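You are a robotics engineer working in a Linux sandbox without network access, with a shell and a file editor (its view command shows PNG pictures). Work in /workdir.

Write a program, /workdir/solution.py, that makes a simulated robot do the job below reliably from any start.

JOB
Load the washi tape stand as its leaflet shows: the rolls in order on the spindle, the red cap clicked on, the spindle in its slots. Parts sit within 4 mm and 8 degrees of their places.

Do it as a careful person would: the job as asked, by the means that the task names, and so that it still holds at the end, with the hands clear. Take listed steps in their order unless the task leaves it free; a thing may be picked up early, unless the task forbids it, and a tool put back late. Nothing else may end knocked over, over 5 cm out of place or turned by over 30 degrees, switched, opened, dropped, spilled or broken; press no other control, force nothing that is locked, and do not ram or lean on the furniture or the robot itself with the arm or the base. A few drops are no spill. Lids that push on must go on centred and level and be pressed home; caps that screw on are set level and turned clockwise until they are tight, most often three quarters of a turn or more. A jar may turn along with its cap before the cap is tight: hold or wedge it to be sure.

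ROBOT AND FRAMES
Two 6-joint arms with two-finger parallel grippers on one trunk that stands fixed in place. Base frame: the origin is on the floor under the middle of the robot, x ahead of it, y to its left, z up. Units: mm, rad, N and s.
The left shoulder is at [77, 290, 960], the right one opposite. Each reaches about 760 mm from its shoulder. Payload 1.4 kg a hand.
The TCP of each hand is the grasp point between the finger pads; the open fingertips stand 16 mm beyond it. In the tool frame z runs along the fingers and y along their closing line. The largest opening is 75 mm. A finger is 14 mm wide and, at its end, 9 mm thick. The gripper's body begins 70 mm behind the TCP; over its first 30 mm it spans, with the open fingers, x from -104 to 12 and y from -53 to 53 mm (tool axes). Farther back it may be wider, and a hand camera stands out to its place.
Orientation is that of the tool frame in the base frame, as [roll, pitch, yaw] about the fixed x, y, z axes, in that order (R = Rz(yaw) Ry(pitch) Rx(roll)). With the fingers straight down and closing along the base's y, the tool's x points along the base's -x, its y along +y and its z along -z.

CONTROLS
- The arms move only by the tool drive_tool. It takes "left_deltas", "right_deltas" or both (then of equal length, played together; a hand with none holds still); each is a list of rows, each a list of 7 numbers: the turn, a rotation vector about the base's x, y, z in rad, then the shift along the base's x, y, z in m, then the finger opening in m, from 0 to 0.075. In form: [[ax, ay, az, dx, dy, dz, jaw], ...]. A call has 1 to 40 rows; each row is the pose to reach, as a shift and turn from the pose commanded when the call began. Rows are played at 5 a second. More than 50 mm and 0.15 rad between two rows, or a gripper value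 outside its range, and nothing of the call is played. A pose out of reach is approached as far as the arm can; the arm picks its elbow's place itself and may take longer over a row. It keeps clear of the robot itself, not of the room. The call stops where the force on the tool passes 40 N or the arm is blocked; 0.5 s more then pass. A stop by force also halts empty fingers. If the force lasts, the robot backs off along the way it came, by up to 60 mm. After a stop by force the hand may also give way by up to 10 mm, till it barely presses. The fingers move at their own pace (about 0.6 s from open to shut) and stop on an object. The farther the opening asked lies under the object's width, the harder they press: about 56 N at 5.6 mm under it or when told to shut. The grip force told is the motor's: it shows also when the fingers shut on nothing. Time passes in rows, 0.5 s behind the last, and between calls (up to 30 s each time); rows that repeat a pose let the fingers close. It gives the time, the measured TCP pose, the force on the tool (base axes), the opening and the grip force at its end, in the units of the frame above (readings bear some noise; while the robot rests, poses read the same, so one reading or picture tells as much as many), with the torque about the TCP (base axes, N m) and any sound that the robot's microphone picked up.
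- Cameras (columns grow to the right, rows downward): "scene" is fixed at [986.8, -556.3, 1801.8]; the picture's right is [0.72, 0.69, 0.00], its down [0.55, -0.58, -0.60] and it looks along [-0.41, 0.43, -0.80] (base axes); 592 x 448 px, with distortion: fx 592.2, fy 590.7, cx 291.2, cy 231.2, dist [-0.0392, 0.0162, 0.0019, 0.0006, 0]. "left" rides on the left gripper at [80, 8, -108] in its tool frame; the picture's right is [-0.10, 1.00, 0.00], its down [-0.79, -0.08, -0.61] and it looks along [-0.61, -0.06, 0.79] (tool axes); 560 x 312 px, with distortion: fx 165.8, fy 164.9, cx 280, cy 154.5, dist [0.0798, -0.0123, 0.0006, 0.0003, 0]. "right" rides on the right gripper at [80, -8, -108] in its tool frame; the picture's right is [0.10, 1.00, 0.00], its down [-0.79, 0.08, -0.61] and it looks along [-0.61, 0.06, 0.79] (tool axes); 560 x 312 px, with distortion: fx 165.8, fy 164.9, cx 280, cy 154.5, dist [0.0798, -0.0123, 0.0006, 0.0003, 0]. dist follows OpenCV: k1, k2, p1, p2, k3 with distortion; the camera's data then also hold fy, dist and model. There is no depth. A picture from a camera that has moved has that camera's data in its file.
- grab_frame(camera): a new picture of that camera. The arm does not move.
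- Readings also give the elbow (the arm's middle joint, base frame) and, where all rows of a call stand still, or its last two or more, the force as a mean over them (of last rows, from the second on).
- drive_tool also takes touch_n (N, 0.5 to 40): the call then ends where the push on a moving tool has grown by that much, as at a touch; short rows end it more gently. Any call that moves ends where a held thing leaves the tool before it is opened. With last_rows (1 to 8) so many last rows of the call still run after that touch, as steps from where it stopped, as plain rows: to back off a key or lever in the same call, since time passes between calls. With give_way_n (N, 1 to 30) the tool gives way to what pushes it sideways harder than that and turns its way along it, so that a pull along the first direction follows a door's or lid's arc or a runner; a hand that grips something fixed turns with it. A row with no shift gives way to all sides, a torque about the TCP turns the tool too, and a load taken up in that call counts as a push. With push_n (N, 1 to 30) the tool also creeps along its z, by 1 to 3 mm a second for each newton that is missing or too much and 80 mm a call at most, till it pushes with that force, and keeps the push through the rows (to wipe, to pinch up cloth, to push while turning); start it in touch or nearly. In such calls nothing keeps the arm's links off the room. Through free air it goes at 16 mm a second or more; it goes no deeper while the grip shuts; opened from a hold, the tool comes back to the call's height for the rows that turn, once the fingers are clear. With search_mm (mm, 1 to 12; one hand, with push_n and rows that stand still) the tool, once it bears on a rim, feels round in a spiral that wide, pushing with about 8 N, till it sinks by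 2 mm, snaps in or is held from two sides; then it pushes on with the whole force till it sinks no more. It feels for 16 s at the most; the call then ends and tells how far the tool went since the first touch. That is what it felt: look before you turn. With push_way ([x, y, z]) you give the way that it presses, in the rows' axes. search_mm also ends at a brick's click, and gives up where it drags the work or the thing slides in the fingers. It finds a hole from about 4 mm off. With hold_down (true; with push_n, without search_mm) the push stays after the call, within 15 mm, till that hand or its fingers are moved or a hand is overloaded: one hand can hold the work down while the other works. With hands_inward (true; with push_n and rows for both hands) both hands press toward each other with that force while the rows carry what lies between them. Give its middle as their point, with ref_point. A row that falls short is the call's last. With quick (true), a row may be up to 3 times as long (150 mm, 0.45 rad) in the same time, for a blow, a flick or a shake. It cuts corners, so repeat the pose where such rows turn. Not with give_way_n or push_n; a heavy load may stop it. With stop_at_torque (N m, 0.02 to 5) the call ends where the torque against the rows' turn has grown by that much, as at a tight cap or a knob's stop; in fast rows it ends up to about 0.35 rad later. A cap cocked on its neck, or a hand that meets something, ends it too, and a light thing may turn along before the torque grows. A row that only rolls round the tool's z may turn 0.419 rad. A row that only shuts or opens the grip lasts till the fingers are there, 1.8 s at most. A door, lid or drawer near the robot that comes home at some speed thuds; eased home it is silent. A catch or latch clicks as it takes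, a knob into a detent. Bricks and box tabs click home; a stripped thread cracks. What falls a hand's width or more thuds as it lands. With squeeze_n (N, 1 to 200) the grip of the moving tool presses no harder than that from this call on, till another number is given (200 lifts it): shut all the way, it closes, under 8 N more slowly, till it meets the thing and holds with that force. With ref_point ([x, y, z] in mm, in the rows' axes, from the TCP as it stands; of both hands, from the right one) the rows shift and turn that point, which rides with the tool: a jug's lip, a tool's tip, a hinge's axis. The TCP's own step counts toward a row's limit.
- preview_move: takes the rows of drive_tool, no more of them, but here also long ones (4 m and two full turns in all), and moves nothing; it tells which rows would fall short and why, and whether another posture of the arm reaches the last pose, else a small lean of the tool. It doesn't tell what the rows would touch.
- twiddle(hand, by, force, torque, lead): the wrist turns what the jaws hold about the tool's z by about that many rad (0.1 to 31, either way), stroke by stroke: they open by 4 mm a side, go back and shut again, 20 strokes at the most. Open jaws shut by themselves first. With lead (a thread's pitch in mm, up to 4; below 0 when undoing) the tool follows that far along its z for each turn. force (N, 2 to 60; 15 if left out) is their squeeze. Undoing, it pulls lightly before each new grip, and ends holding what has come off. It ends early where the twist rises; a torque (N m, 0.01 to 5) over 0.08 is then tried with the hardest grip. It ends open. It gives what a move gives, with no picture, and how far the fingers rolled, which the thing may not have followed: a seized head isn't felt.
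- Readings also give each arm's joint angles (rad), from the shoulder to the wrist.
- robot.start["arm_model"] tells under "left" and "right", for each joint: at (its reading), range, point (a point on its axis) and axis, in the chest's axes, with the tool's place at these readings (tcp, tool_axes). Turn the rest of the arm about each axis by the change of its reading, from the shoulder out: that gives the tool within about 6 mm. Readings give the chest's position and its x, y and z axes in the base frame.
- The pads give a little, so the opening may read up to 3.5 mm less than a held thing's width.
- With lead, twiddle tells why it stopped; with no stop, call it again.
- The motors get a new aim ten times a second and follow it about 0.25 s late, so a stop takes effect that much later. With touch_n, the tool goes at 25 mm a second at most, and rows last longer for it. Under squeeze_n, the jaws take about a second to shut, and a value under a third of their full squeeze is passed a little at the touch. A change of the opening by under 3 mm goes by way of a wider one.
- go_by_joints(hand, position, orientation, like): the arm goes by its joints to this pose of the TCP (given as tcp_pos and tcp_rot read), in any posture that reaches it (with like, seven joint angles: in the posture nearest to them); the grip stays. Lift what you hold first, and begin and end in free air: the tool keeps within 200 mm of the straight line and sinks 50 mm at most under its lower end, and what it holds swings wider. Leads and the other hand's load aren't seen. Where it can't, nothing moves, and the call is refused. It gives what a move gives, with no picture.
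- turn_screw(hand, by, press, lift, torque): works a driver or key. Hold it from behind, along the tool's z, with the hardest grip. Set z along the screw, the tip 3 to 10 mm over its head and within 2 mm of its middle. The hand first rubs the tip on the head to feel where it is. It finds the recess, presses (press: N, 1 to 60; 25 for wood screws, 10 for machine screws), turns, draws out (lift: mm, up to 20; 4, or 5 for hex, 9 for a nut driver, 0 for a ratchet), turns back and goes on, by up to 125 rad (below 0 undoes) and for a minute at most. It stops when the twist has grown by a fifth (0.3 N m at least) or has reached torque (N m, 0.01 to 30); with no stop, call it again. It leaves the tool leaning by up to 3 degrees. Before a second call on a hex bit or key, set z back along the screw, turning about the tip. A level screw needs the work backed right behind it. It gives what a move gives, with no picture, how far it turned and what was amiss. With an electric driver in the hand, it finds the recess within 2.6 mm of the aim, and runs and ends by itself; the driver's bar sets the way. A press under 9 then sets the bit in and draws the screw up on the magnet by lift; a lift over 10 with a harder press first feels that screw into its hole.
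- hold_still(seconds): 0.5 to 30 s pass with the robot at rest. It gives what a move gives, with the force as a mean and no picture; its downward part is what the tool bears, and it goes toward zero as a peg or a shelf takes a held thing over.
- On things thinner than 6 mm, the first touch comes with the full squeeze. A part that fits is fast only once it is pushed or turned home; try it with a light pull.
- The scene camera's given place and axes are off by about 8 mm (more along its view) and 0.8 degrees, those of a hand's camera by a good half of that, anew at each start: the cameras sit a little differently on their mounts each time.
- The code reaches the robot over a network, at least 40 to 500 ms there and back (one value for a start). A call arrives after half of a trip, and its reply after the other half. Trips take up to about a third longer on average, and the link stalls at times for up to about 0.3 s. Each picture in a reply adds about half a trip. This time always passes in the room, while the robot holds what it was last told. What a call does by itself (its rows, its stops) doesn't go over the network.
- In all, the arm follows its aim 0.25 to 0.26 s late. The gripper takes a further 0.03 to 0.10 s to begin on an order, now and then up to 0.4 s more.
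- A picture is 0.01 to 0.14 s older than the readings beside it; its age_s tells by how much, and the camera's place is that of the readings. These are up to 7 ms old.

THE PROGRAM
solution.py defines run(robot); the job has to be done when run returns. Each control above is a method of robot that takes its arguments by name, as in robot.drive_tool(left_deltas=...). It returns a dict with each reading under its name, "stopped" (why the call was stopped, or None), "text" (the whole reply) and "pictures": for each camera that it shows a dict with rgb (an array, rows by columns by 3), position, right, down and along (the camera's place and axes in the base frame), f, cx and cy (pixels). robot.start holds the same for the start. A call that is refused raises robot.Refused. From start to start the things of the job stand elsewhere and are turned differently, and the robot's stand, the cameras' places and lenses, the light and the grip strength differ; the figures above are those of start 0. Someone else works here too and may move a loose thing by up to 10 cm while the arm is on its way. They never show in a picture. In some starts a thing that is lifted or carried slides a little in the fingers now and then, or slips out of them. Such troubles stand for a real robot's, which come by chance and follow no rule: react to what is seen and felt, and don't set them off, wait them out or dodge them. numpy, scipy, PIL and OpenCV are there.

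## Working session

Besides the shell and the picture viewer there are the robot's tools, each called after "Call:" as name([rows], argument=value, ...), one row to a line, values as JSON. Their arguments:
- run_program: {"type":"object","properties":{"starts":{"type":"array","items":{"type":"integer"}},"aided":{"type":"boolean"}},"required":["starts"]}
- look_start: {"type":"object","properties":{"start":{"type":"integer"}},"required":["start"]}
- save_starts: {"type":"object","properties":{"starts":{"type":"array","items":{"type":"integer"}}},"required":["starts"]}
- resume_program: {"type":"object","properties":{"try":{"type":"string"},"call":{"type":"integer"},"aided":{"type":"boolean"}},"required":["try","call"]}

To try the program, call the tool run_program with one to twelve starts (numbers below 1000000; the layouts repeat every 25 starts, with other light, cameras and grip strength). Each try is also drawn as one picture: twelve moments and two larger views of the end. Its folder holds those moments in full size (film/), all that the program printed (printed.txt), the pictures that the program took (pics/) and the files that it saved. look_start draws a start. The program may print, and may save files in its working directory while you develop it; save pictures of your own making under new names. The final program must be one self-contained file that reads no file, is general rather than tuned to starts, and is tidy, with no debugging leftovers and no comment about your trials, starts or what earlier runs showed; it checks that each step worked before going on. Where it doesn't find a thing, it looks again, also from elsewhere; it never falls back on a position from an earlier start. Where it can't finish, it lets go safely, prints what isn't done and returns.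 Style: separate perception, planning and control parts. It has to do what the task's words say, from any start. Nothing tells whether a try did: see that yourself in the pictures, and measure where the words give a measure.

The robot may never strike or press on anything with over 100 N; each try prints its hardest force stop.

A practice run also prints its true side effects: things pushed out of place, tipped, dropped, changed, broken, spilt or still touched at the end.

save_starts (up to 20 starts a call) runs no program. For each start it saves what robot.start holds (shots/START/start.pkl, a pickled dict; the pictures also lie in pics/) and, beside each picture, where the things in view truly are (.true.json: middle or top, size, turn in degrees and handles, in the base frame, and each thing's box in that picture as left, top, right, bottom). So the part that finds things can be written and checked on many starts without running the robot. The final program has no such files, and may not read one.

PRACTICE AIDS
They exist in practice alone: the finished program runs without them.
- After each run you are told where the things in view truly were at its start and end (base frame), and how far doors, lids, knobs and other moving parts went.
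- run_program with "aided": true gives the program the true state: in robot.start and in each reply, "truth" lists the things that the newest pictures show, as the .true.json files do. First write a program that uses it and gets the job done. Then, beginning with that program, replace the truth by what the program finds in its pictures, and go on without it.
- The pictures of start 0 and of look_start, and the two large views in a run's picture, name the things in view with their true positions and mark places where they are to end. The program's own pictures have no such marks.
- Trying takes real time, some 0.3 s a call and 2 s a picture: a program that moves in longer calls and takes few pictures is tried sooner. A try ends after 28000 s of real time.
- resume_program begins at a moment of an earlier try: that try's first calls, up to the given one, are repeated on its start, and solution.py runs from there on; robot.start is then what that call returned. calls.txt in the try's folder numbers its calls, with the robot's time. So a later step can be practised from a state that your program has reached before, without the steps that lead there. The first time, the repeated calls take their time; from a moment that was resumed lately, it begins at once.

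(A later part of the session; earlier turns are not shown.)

View /workdir/dev/z.png

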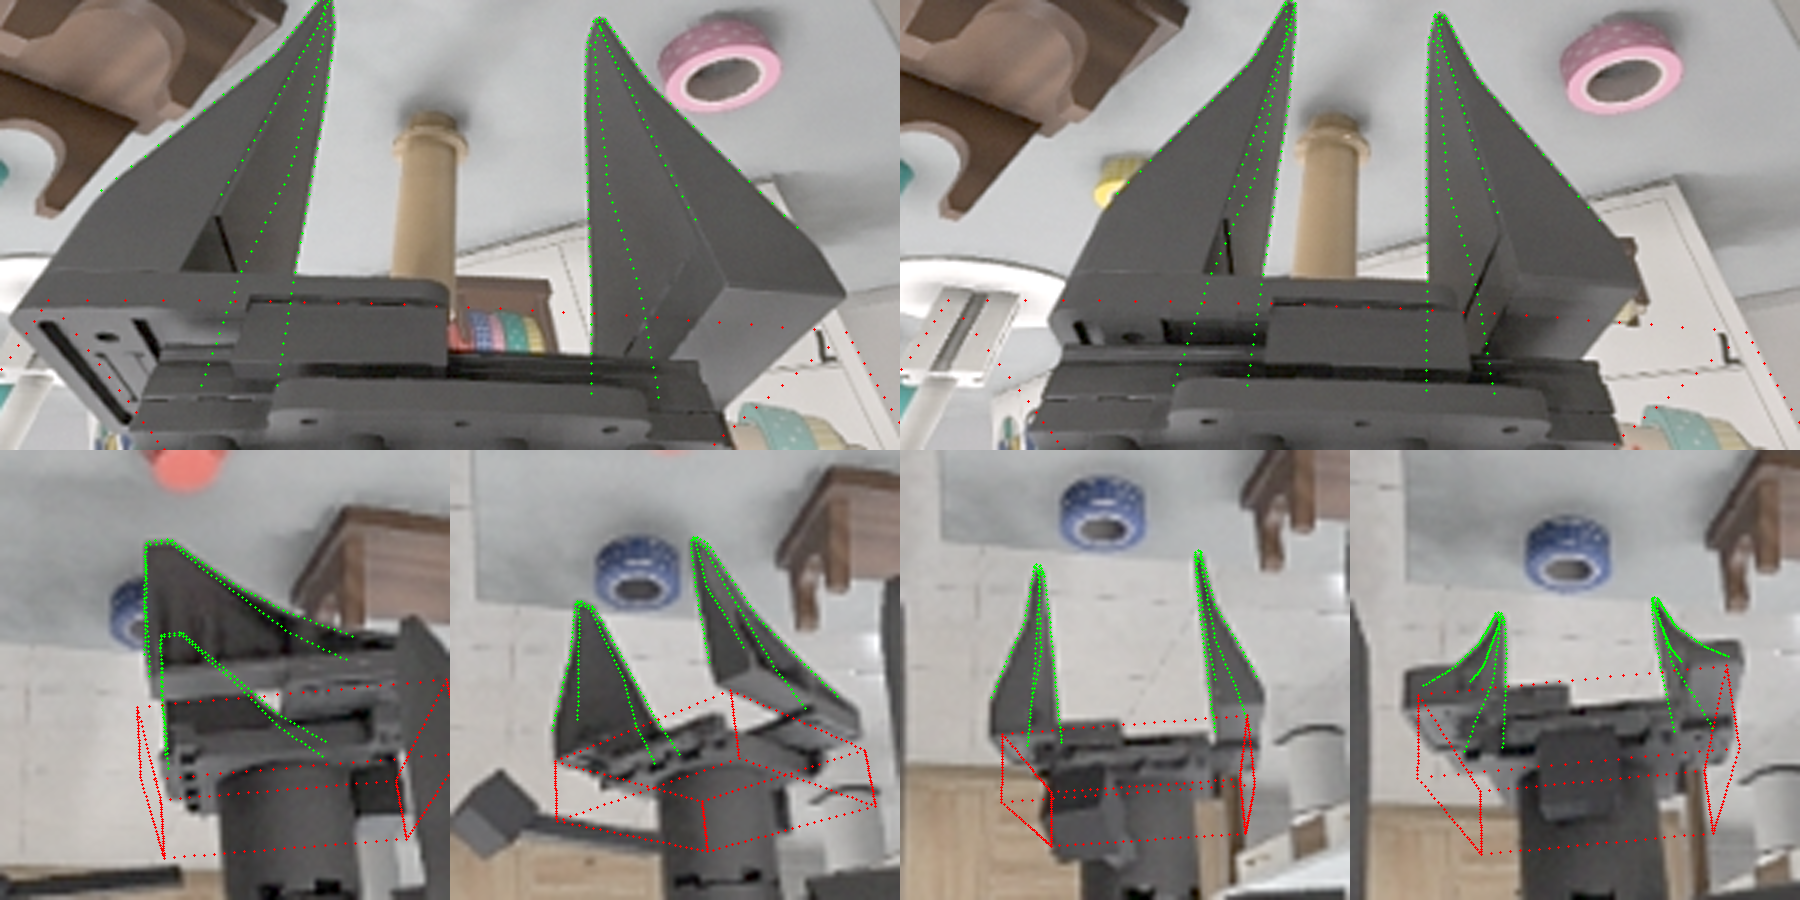

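```bash
cd /workdir && ls -la . src dev runs && cat src/00_geometry.py
```

```text
.:
total 44
drwxr-xr-x  8 agent agent 4096 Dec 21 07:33 .
drwxr-xr-x 22 root  root  4096 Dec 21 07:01 ..
drwxr-xr-x  2 agent agent 4096 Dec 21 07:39 dev
drwxr-xr-x  2 agent agent 4096 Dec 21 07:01 pics
drwxr-xr-x  7 agent agent 4096 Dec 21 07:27 runs
drwxr-xr-x 32 agent agent 4096 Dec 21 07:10 shots
-rw-r--r--  1 agent agent 5756 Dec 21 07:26 solution.py
drwxr-xr-x  2 agent agent 4096 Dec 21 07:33 src
drwxr-xr-x  3 agent agent 4096 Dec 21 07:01 start0

dev:
total 8896
drwxr-xr-x 2 agent agent    4096 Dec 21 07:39 .
drwxr-xr-x 8 agent agent    4096 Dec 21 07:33 ..
-rw-r--r-- 1 agent agent    4909 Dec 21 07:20 calib0.py
-rw-r--r-- 1 agent agent    1242 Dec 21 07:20 calib1.py
-rw-r--r-- 1 agent agent    2641 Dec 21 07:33 calib2.py
-rw-r--r-- 1 agent agent    3916 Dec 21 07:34 calib3.py
-rw-r--r-- 1 agent agent    6574 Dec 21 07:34 coarse.pkl
-rw-r--r-- 1 agent agent    1551 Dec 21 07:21 col.py
-rw-r--r-- 1 agent agent     571 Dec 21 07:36 err1.py
-rw-r--r-- 1 agent agent    1875 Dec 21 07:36 err2.py
-rw-r--r-- 1 agent agent    1694 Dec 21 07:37 err3.py
-rw-r--r-- 1 agent agent    2147 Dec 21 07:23 exp_base.py
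-rw-r--r-- 1 agent agent   97705 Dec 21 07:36 fine.pkl
-rw-r--r-- 1 agent agent    1939 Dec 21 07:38 fing0.py
-rw-r--r-- 1 agent agent    3352 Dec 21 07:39 fing1.py
-rw-r--r-- 1 agent agent    1587 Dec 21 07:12 kin.py
-rw-r--r-- 1 agent agent 2225890 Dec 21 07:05 m0.png
-rw-r--r-- 1 agent agent 2119753 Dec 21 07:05 m12.png
-rw-r--r-- 1 agent agent  717284 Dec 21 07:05 m18.png
-rw-r--r-- 1 agent agent 2136582 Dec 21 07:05 m6.png
-rw-r--r-- 1 agent agent     977 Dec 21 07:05 montage.py
-rw-r--r-- 1 agent agent    1551 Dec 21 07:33 shapes_dev.py
-rw-r--r-- 1 agent agent     534 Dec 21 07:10 truth.py
-rw-r--r-- 1 agent agent 1718436 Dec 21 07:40 z.png

runs:
total 28
drwxr-xr-x 7 agent agent 4096 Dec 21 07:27 .
drwxr-xr-x 8 agent agent 4096 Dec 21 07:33 ..
drwxr-xr-x 3 agent agent 4096 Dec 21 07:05 002_start1
drwxr-xr-x 4 agent agent 4096 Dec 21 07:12 004_start0
drwxr-xr-x 4 agent agent 4096 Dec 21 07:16 005_start0
drwxr-xr-x 4 agent agent 4096 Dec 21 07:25 006_start0
drwxr-xr-x 4 agent agent 4096 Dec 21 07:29 007_start25

src:
total 24
drwxr-xr-x 2 agent agent 4096 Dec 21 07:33 .
drwxr-xr-x 8 agent agent 4096 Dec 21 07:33 ..
-rw-r--r-- 1 agent agent 7405 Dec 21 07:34 00_geometry.py
-rw-r--r-- 1 agent agent 7742 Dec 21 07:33 20_vision.py
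"""Load the washi tape stand: four rolls and the cap on the spindle, the spindle in the slots.

Parts of this file: geometry, perception, planning, control, the job.
Lengths are in mm and angles in rad. A pose is a 4 x 4 matrix; a twist is a shift
followed by a rotation vector, both in the axes of the pose that it changes.
"""
import itertools

import cv2
import numpy as np
from scipy.spatial import ConvexHull
from scipy.spatial.transform import Rotation

# ======================================================================================
# Geometry
# ======================================================================================

UP = np.array([0.0, 0.0, 1.0])
TABLE_Z = 730.0
DEG = np.pi / 180


def unit(v):
    return v / np.maximum(np.linalg.norm(v, axis=-1, keepdims=True), 1e-12)


def skew(v):
    return np.array([[0, -v[2], v[1]], [v[2], 0, -v[0]], [-v[1], v[0], 0]])


def turn(rotvec):
    return cv2.Rodrigues(np.array(rotvec, float))[0]


def rotvec_of(rotation):
    return Rotation.from_matrix(rotation).as_rotvec()


def rigid(position=(0, 0, 0), rotation=np.eye(3)):
    pose = np.eye(4)
    pose[:3, :3], pose[:3, 3] = rotation, position
    return pose


def inverse(pose):
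    return rigid(-pose[:3, 3] @ pose[:3, :3], pose[:3, :3].T)


def carry(pose, points):
    return np.asarray(points) @ pose[:3, :3].T + pose[:3, 3]


def nudge(pose, twist):
    return pose @ rigid(twist[:3], turn(twist[3:]))


def twist_between(a, b):
    step = inverse(a) @ b
    return np.r_[step[:3, 3], rotvec_of(step[:3, :3])]


def adjoint(pose):
    rotation = pose[:3, :3]
    return np.block([[rotation, skew(pose[:3, 3]) @ rotation], [np.zeros((3, 3)), rotation]])


def shifted(pose, shift):
    return rigid(pose[:3, 3] + shift, pose[:3, :3])


def on_table(x, y, yaw=0.0):
    return rigid((x, y, TABLE_Z), turn(yaw * UP))


def swing(a, b):
    """The smallest rotation that takes direction a to direction b."""
    axis = np.cross(a, b)
    return turn(unit(axis) * np.arctan2(np.linalg.norm(axis), a @ b))


def angle_between(a, b):
    return np.arccos(np.clip(unit(a) @ unit(b), -1, 1))


def box_corners(xs, ys, zs):
    return np.array(list(itertools.product(xs, ys, zs)), float)


def ring(radius, z, count):
    angles = np.arange(count) * 2 * np.pi / count
    return np.column_stack([radius * np.cos(angles), radius * np.sin(angles), np.full(count, z)])


class Convex:
    """The convex hull of some corners."""

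    def __init__(self, corners):
        self.corners = np.array(corners, float)
        self.hull = ConvexHull(self.corners)
        planes = self.hull.equations
        self.planes = planes[np.unique(planes.round(4), axis=0, return_index=True)[1]]

    def crossing(self, origin, rays):
        """How far along each ray it enters and leaves; it misses where that is out of order."""
        slope = self.planes[:, :3] @ rays.T
        slope[np.abs(slope) < 1e-9] = 1e-9
        reach = -(self.planes[:, :3] @ origin + self.planes[:, 3])[:, None] / slope
        return (np.where(slope < 0, reach, 0).max(axis=0),
                np.where(slope > 0, reach, np.inf).min(axis=0))

    def distance(self, points):
        """A lower bound of each point's distance; negative inside."""
        return (points @ self.planes[:, :3].T + self.planes[:, 3]).max(axis=-1)

    def skin(self, spacing):
        """Points that cover the surface."""
        points = []
        for triangle in self.corners[self.hull.simplices]:
            n = int(np.ceil(np.linalg.norm(triangle - triangle[[1, 2, 0]], axis=1).max() / spacing))
            shares = [(i, j, n - i - j) for i in range(n + 1) for j in range(n + 1 - i)]
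            points.append(np.array(shares) @ triangle / n)
        points = np.vstack([self.corners] + points)
        keep = np.unique((points / (0.8 * spacing)).round(), axis=0, return_index=True)[1]
        return points[np.union1d(keep, np.arange(len(self.corners)))]


class Shape:
    """Convex pieces, each with an optional cut-out, and the edges that can form an outline."""

    def __init__(self, pieces, lines=(), barrels=(), hollow=False):
        self.pieces = pieces
        self.barrels = barrels
        self.hollow = hollow
        self.corners = np.vstack([solid.corners for solid, _ in pieces])
        self.middle = (self.corners.min(axis=0) + self.corners.max(axis=0)) / 2
        self.radius = np.linalg.norm(self.corners - self.middle, axis=1).max()
        self.lines = [self._sample(line) for line in lines]

    @staticmethod
    def _sample(line, spacing=2.5):
        """Points along a polyline, and the piece of line that each stands for."""
        points, steps = [], []
        for a, b in zip(line[:-1], line[1:]):
            n = max(1, round(np.linalg.norm(b - a) / spacing))
            points.append(a + (np.arange(n)[:, None] + 0.5) / n * (b - a))
            steps.append(np.tile((b - a) / n, (n, 1)))
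        return np.vstack(points), np.vstack(steps)

    def edges(self, eye):
        """The sampled edges, with the flanks of round parts as they are seen from eye."""
        samples = list(self.lines)
        for radius, low, high in self.barrels:
            opening = np.arccos(min(1.0, radius / max(np.hypot(eye[0], eye[1]), 1e-6)))
            for angle in np.arctan2(eye[1], eye[0]) + np.array([-opening, opening]):
                x, y = radius * np.cos(angle), radius * np.sin(angle)
                samples.append(self._sample(np.array([[x, y, low], [x, y, high]])))
        return np.vstack([s[0] for s in samples]), np.vstack([s[1] for s in samples])

    def trace(self, origin, rays):
        """The depth along each ray, and whether it meets the shape's own colour there."""
        depth = np.full(len(rays), np.inf)
        coloured = np.zeros(len(rays), bool)
        for solid, cut in self.pieces:
            near, far = solid.crossing(origin, rays)
            through = np.zeros(len(rays), bool)
            if cut is not None:
                cut_near, cut_far = cut.crossing(origin, rays)
                through = (cut_near <= near) & (near < cut_far)
                near = np.where(through, cut_far, near)
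            first = (near < far) & (near < depth)
            depth[first] = near[first]
            coloured[first] = ~(through & self.hollow)[first]
        return depth, coloured

    def distance(self, points):
        return np.min([solid.distance(points) for solid, _ in self.pieces], axis=0)


def closed(points):
    return np.vstack([points, points[:1]])


def turned_shape(steps, bore=None):
    """A round part about its z axis, from steps of (radius, low, high, chamfer at the top)."""
    pieces, lines, barrels = [], [], []
    cut = None
    if bore:
        top = steps[-1][2]
        cut = Convex(np.vstack([ring(bore, -1, 24), ring(bore, top + 1, 24)]))
        lines += [closed(ring(bore, z, 40)) for z in (0, top)]
    for radius, low, high, chamfer in steps:
        rims = [(radius, low), (radius, high - chamfer)]
        if chamfer:
            rims.append((radius - chamfer, high))
        pieces.append((Convex(np.vstack([ring(r, z, 24) for r, z in rims])), cut))
        lines += [closed(ring(r, z, 48)) for r, z in rims]
        barrels.append((radius, low, high - chamfer))
    return Shape(pieces, lines, barrels, hollow=bool(bore))


def solid_shape(*corner_sets):
    return Shape([(Convex(corners), None) for corners in corner_sets])
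```

```bash
cd /workdir && cat src/20_vision.py && cat dev/shapes_dev.py && cat dev/kin.py && cat dev/exp_base.py && cat dev/truth.py
```

```text
# ======================================================================================
# Perception: what one picture tells about one thing
# ======================================================================================

class Colour:
    """A colour as hue and saturation in the plane of (log R/G, log G/B), grey at its origin."""

    def __init__(self, hue, saturation, spread, shade=0.0):
        self.hue, self.saturation, self.spread = hue * DEG, saturation, spread * DEG
        red, blue = saturation * np.cos(self.hue), -saturation * np.sin(self.hue)
        rgb = np.exp([red, 0.0, blue])
        self.contrast = unit(rgb - rgb.mean()) + shade / np.sqrt(3)


class Picture:
    """A white-balanced picture with its lens."""

    _ray_maps = {}

    def __init__(self, data):
        rgb = np.asarray(data["rgb"], np.float32)
        self.height, self.width = rgb.shape[:2]
        self.focal = np.array([data["f"], data.get("fy", data["f"])])
        self.centre = np.array([data["cx"], data["cy"]])
        self.dist = np.array(data.get("dist", np.zeros(5)), float)
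        axes = np.column_stack([data["right"], data["down"], data["along"]])
        self.given_pose = rigid(data["position"], Rotation.from_matrix(axes).as_matrix())

        lit = rgb[rgb.max(axis=2) >= np.percentile(rgb.max(axis=2), 40)] + 4
        self.rgb = rgb / np.median(lit / lit[:, 1:2], axis=0) * (120 / np.median(lit[:, 1]))
        self.rgb = self.rgb.astype(np.float32)
        logs = np.log(cv2.GaussianBlur(self.rgb, (0, 0), 0.6) + 5)
        red, yellow = logs[..., 0] - logs[..., 1], logs[..., 1] - logs[..., 2]
        self.hue, self.saturation = np.arctan2(yellow, red), np.hypot(red, yellow)
        self.rays = self._ray_map()

    def _ray_map(self):
        key = (self.width, self.height, *self.focal, *self.centre, *self.dist)
        if key not in self._ray_maps:
            pixels = np.dstack(np.meshgrid(np.arange(self.width), np.arange(self.height)))
            flat = (pixels - self.centre) / self.focal
            goal = flat.copy()
            for _ in range(20):
                flat += 0.8 * (goal - self._distort(flat))
            self._ray_maps[key] = unit(np.dstack([flat, np.ones(flat.shape[:2])]))
        return self._ray_maps[key]

    def _distort(self, flat):
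        k1, k2, p1, p2, k3 = self.dist
        x, y = flat[..., 0], flat[..., 1]
        r = np.minimum(x * x + y * y, 4.0)
        gain = 1 + r * (k1 + r * (k2 + r * k3))
        return np.stack([x * gain + 2 * p1 * x * y + p2 * (r + 2 * x * x),
                         y * gain + 2 * p2 * x * y + p1 * (r + 2 * y * y)], axis=-1)

    def project(self, points):
        """Pixels of points in the camera's axes; those behind it land far outside."""
        flat = points[..., :2] / np.maximum(points[..., 2:], 1e-3)
        return self._distort(np.clip(flat, -5, 5)) * self.focal + self.centre

    def project_slope(self, points):
        """How the pixels move with the points: n x 2 x 3."""
        pixels = self.project(points)
        return np.stack([(self.project(points + 0.01 * axis) - pixels) / 0.01
                         for axis in np.eye(3)], axis=-1)

    def contains(self, pixels, border=0):
        size = np.array([self.width, self.height])
        return np.all((pixels >= border) & (pixels <= size - 1 - border), axis=-1)

    def window(self, shape, pose, border=0):
        """The part of the picture that a shape at this pose can cover, as two slices."""
        corners = carry(pose, shape.corners)
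        size = np.array([self.width, self.height])
        if corners[:, 2].max() < 5:
            return slice(0, 0), slice(0, 0)
        pixels = self.project(corners)
        low = np.clip(np.floor(pixels.min(axis=0)) - border - 2, 0, size).astype(int)
        high = np.clip(np.ceil(pixels.max(axis=0)) + border + 3, 0, size).astype(int)
        return slice(low[1], high[1]), slice(low[0], high[0])

    def render(self, shape, pose, window):
        """The depth and the coloured pixels of a shape within a window."""
        rays = self.rays[window]
        depth, coloured = shape.trace(inverse(pose)[:3, 3], rays.reshape(-1, 3) @ pose[:3, :3])
        return depth.reshape(rays.shape[:2]), coloured.reshape(rays.shape[:2])

    def likeness(self, colour):
        """For each pixel, from 0 to 1, how well it fits a colour."""
        off = (self.hue - colour.hue + np.pi) % (2 * np.pi) - np.pi
        strength = np.clip((self.saturation / colour.saturation - 0.25) / 0.35, 0, 1)
        return (strength / (1 + (off / colour.spread) ** 4)).astype(np.float32)

    def contrast(self, colour):
        """A one-channel picture in which a thing of this colour is brighter than its ground."""
        return self.rgb @ colour.contrast.astype(np.float32)


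def sample(image, pixels):
    pixels = np.atleast_2d(pixels).astype(np.float32)
    if pixels.ndim == 2:
        return sample(image, pixels[:, None])[:, 0]
    return cv2.remap(image, pixels[..., 0], pixels[..., 1], cv2.INTER_CUBIC,
                     borderMode=cv2.BORDER_REPLICATE)


def outline(picture, shape, pose, cover):
    """The visible border of a shape's colour: points in the shape's axes, their pixels,
    outward normals in the picture, lengths in pixels, and slopes of pixel by point.
    cover is the depth picture of everything else."""
    eye = inverse(pose)[:3, 3]
    points, steps = shape.edges(eye)
    seen = carry(pose, points)
    pixels = picture.project(seen)
    keep = picture.contains(pixels, 3) & (seen[:, 2] > 10)
    points, steps, seen, pixels = points[keep], steps[keep], seen[keep], pixels[keep]
    slopes = picture.project_slope(seen) @ pose[:3, :3]
    along = np.einsum("nij,nj->ni", slopes, steps)
    normals = unit(np.column_stack([along[:, 1], -along[:, 0]]))

    sight = points - eye
    distance = np.linalg.norm(sight, axis=1)
    across = unit(np.cross(sight, steps))
    across *= np.sign(np.einsum("ni,nij,nj->n", normals, slopes, across))[:, None]
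    depth_a, colour_a = shape.trace(eye, unit(sight + 0.15 * across))
    depth_b, colour_b = shape.trace(eye, unit(sight - 0.45 * across))
    depth_c, colour_c = shape.trace(eye, unit(sight - 0.15 * across))
    depth_d, colour_d = shape.trace(eye, unit(sight + 0.45 * across))
    forward = colour_b & ~colour_a & (np.minimum(depth_a, depth_b) > distance - 6)
    backward = colour_d & ~colour_c & (np.minimum(depth_c, depth_d) > distance - 6)
    normals[backward] *= -1
    keep = forward ^ backward
    for offset in (-2, 0, 2):
        column, row = (pixels + offset * normals).round().astype(int).T
        keep &= cover[row, column] > distance - 3
    lengths = np.linalg.norm(along, axis=1)
    return points[keep], pixels[keep], normals[keep], lengths[keep], slopes[keep]


def find_edges(contrast, pixels, normals, reach):
    """How far along each normal the contrast falls off, and how steeply."""
    offsets = np.arange(-reach - 1, reach + 1.01, 0.25)
    probes = pixels[:, None] + offsets[None, :, None] * normals[:, None]
    beside = normals[:, None, ::-1] * (0.8, -0.8)
    profile = sum(sample(contrast, probes + side * beside) for side in (-1, 0, 1)) / 3
    fall, offsets = (profile[:, :-6] - profile[:, 6:]) / 1.5, offsets[3:-3]
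    peaks = (fall[:, 1:-1] >= fall[:, :-2]) & (fall[:, 1:-1] > fall[:, 2:])
    merit = peaks * fall[:, 1:-1] * np.exp(-(offsets[1:-1] / reach) ** 2)
    rows, best = np.arange(len(pixels)), merit.argmax(axis=1) + 1
    before, peak, after = (fall[rows, best + i] for i in (-1, 0, 1))
    between = 0.5 * (before - after) / np.minimum(before - 2 * peak + after, -1e-6)
    found = merit.max(axis=1) > 0
    return np.where(found, offsets[best] + 0.25 * between, 0), np.where(found, peak, 0)
def stand_shape(g):
    L,W,H=g['bl'],g['bw'],g['bh']
    pieces=[(Convex(box_corners((-L,L),(-W,W),(0,H))),None)]
    rim=np.array([(L,W),(-L,W),(-L,-W),(L,-W)])
    lines=[closed(np.column_stack([rim,np.full(4,z)])) for z in (0,H)]
    lines+=[np.array([(x,y,0),(x,y,H)],float) for x,y in rim]
    arc=[(g['sr']*np.cos(a),g['sz']-g['sr']*np.sin(a)) for a in np.linspace(0,np.pi,13)]
    horn=[(g['ub'],H),(g['ut'],g['uh']),(g['um'],g['uh']),(g['sr'],g['uc'])]
    face=horn+arc+[(-y,z) for y,z in horn[::-1]]
    def slab(outline,xs): return np.array([(x,y,z) for x in xs for y,z in outline])
    for s in (-1,1):
        xs=(s*g['x0'],s*g['x1'])
        notch=arc+[(y,g['uh']+1) for y in (-g['sr'],g['sr'])]
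        pieces.append((Convex(slab(face,xs)),Convex(slab(notch,(xs[0]-s,xs[1]+s)))))
        lines+=[slab(face,[x]) for x in xs]+[slab([face[i]],xs) for i in (1,-2)]
    return Shape(pieces,lines)
def make_shape(n,g):
    if n=='stand': return stand_shape(g)
    if n=='spindle': return turned_shape([(g['jr'],0,g['f0'],0),(g['fr'],g['f0'],g['f1'],0),(g['br'],g['f1'],g['b2'],g['bc']),(g['pr'],g['b2'],g['p2'],g['pc'])])
    if n=='cap': return turned_shape([(g['cfr'],0,g['cf1'],0),(g['cjr'],g['cf1'],g['ch'],0)])
    return turned_shape([(g[n+'R'],0,g[n+'H'],0)],bore=g['rc'])
G0=dict(jr=14,f0=13,f1=16,fr=20,br=14,bc=2,b2=94,pr=7,pc=1,p2=107,cfr=19.5,cf1=3,cjr=14,ch=18,rc=17,
 yellowR=23.5,yellowH=15,tealR=25.5,tealH=25,pinkR=22.5,pinkH=15,blueR=24.5,blueH=20,
 bl=58,bw=40,bh=10,ub=33,ut=25,uh=62,um=19,uc=57,sr=15,sz=46,x0=46,x1=55)
import numpy as np
from scipy.spatial.transform import Rotation as Rot
def rpy(r): return Rot.from_euler('xyz', r).as_matrix()
def rod(v):
    t=np.linalg.norm(v)
    if t<1e-12: return np.eye(3)
    x,y,z=v/t
    K=np.array([[0,-z,y],[z,0,-x],[-y,x,0]])
    return np.eye(3)+np.sin(t)*K+(1-np.cos(t))*K@K
def logr(R): return Rot.from_matrix(R).as_rotvec()
IDX=[0,1,3,4,5,6]
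class Kin:
    def __init__(s,start,h):
        m=start['arm_model'][h]
        s.at=np.array(m['at'])[IDX]; s.rng=np.array(m['range'])[IDX]
        c=np.array(start['chest position'])
        s.pt=np.array(m['point'])[IDX]+c; s.ax=np.array(m['axis'])[IDX]; s.ax/=np.linalg.norm(s.ax,axis=1)[:,None]
        s.tcp=np.array(m['tcp'])+c; s.R=Rot.from_matrix(np.array(m['tool_axes']).T).as_matrix()
    def fk(s,q,jac=False):
        R=np.eye(3); t=np.zeros(3); A=[];P=[]
        for i in range(6):
            A.append(R@s.ax[i]); P.append(R@s.pt[i]+t)
            Ri=rod(s.ax[i]*(q[i]-s.at[i]))
            t=t+R@(s.pt[i]-Ri@s.pt[i]); R=R@Ri
        p=R@s.tcp+t
        if jac:
            A=np.array(A);P=np.array(P)
            return p,R@s.R,np.vstack([np.cross(A,p-P).T,A.T])
        return p,R@s.R
    def ik(s,p,R,q):
        q=np.array(q,float)
        for _ in range(50):
            p0,R0,J=s.fk(q,True)
            e=np.r_[p-p0,200*logr(R@R0.T)]; J=J*np.array([1,1,1,200,200,200])[:,None]
            if np.linalg.norm(e)<1e-3: break
            dq=np.linalg.solve(J.T@J+4*np.eye(6),J.T@e)
            q=np.clip(q+dq*min(1,0.3/np.abs(dq).max()),s.rng[:,0],s.rng[:,1])
        return q,np.linalg.norm(e)
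import numpy as np, pickle, time
from scipy.spatial.transform import Rotation as Rot
def rpy(r): return Rot.from_euler('xyz', r).as_matrix()
def toolR(az, tilt):
    """fingers point along azimuth az, tilted from straight down by tilt"""
    a=np.array([np.cos(az),np.sin(az),0]); up=np.array([0,0,1.])
    z=np.sin(tilt)*a-np.cos(tilt)*up
    y=np.cross(up,a)
    return np.column_stack([np.cross(y,z),y,z])
class H:
    def __init__(s,robot):
        s.r=robot; s.last=robot.start; s.log=[]
        s.cmd={h:(np.array(robot.start[h+'_tcp_pos'],float),rpy(robot.start[h+'_tcp_rot'])) for h in ('left','right')}
        s.jaw={'left':75,'right':75}; s.out=[]
    def rec(s,tag,o):
        s.log.append((tag,{h:(c[0].copy(),c[1].copy()) for h,c in s.cmd.items()},o)); s.last=o
    def move(s,h,p,R=None,jaw=None,step=30,hold=2,tag='',**kw):
        p0,R0=s.cmd[h]
        if R is None: R=R0
        if jaw is None: jaw=s.jaw[h]
        p=np.array(p,float)
        rv=Rot.from_matrix(R@R0.T).as_rotvec()
        n=int(max(1,np.ceil(np.linalg.norm(p-p0)/step),np.ceil(np.linalg.norm(rv)/0.12)))
        rows=[list(rv*k/n)+list((p-p0)*k/n/1000)+[jaw/1000] for k in range(1,n+1)]
        rows+= [rows[-1]]*hold
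        o=s.r.drive_tool(**{h+'_deltas':[[float(v) for v in r] for r in rows]},**kw)
        s.cmd[h]=(p,R); s.jaw[h]=jaw
        s.rec(tag,o)
        e=np.array(o[h+'_tcp_pos'])-p
        er=np.degrees(Rot.from_matrix(rpy(o[h+'_tcp_rot'])@R.T).as_rotvec())
        if tag not in ('',): s.out.append(' '.join(map(str,(tag,h,'t',o['t'],'err',e.round(1),er.round(2),'F',o[h+'_force'],'w',o[h+'_gripper_width'],o['stopped'],))))
        return o
    def grab(s,c,tag=''):
        o=s.r.grab_frame(camera=c); s.rec(tag,o); return o
    def save(s): pickle.dump(s.log,open('log.pkl','wb'))
    def jrows(s,h,K,qs,tag='',**kw):
        p0,R0=s.cmd[h]; rows=[]
        for q in qs:
            p,R=K.fk(q); rows.append([float(v) for v in list(logr(R@R0.T))+list((p-p0)/1000)+[s.jaw[h]/1000]])
        o=s.r.drive_tool(**{h+'_deltas':rows},**kw); s.cmd[h]=(p,R); s.rec(tag,o)
        return K.ik(np.array(o[h+'_tcp_pos']),rpy(o[h+'_tcp_rot']),q)[0]
import json, pickle, numpy as np
SH={'tape stand':'stand','tape spindle':'spindle','yellow washi tape roll':'yellow','teal washi tape roll':'teal','pink washi tape roll':'pink','blue washi tape roll':'blue','spindle cap':'cap','tape stand leaflet':'leaflet'}
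def truth(s):
    T={}
    for c in ['scene','left','right']:
        for t in json.load(open(f'/workdir/shots/{s}/pics/000_{c}.true.json'))['things']: T[SH.get(t['name'],t['name'])]=t
    return T
def start(s): return pickle.load(open(f'/workdir/shots/{s}/start.pkl','rb'))
```

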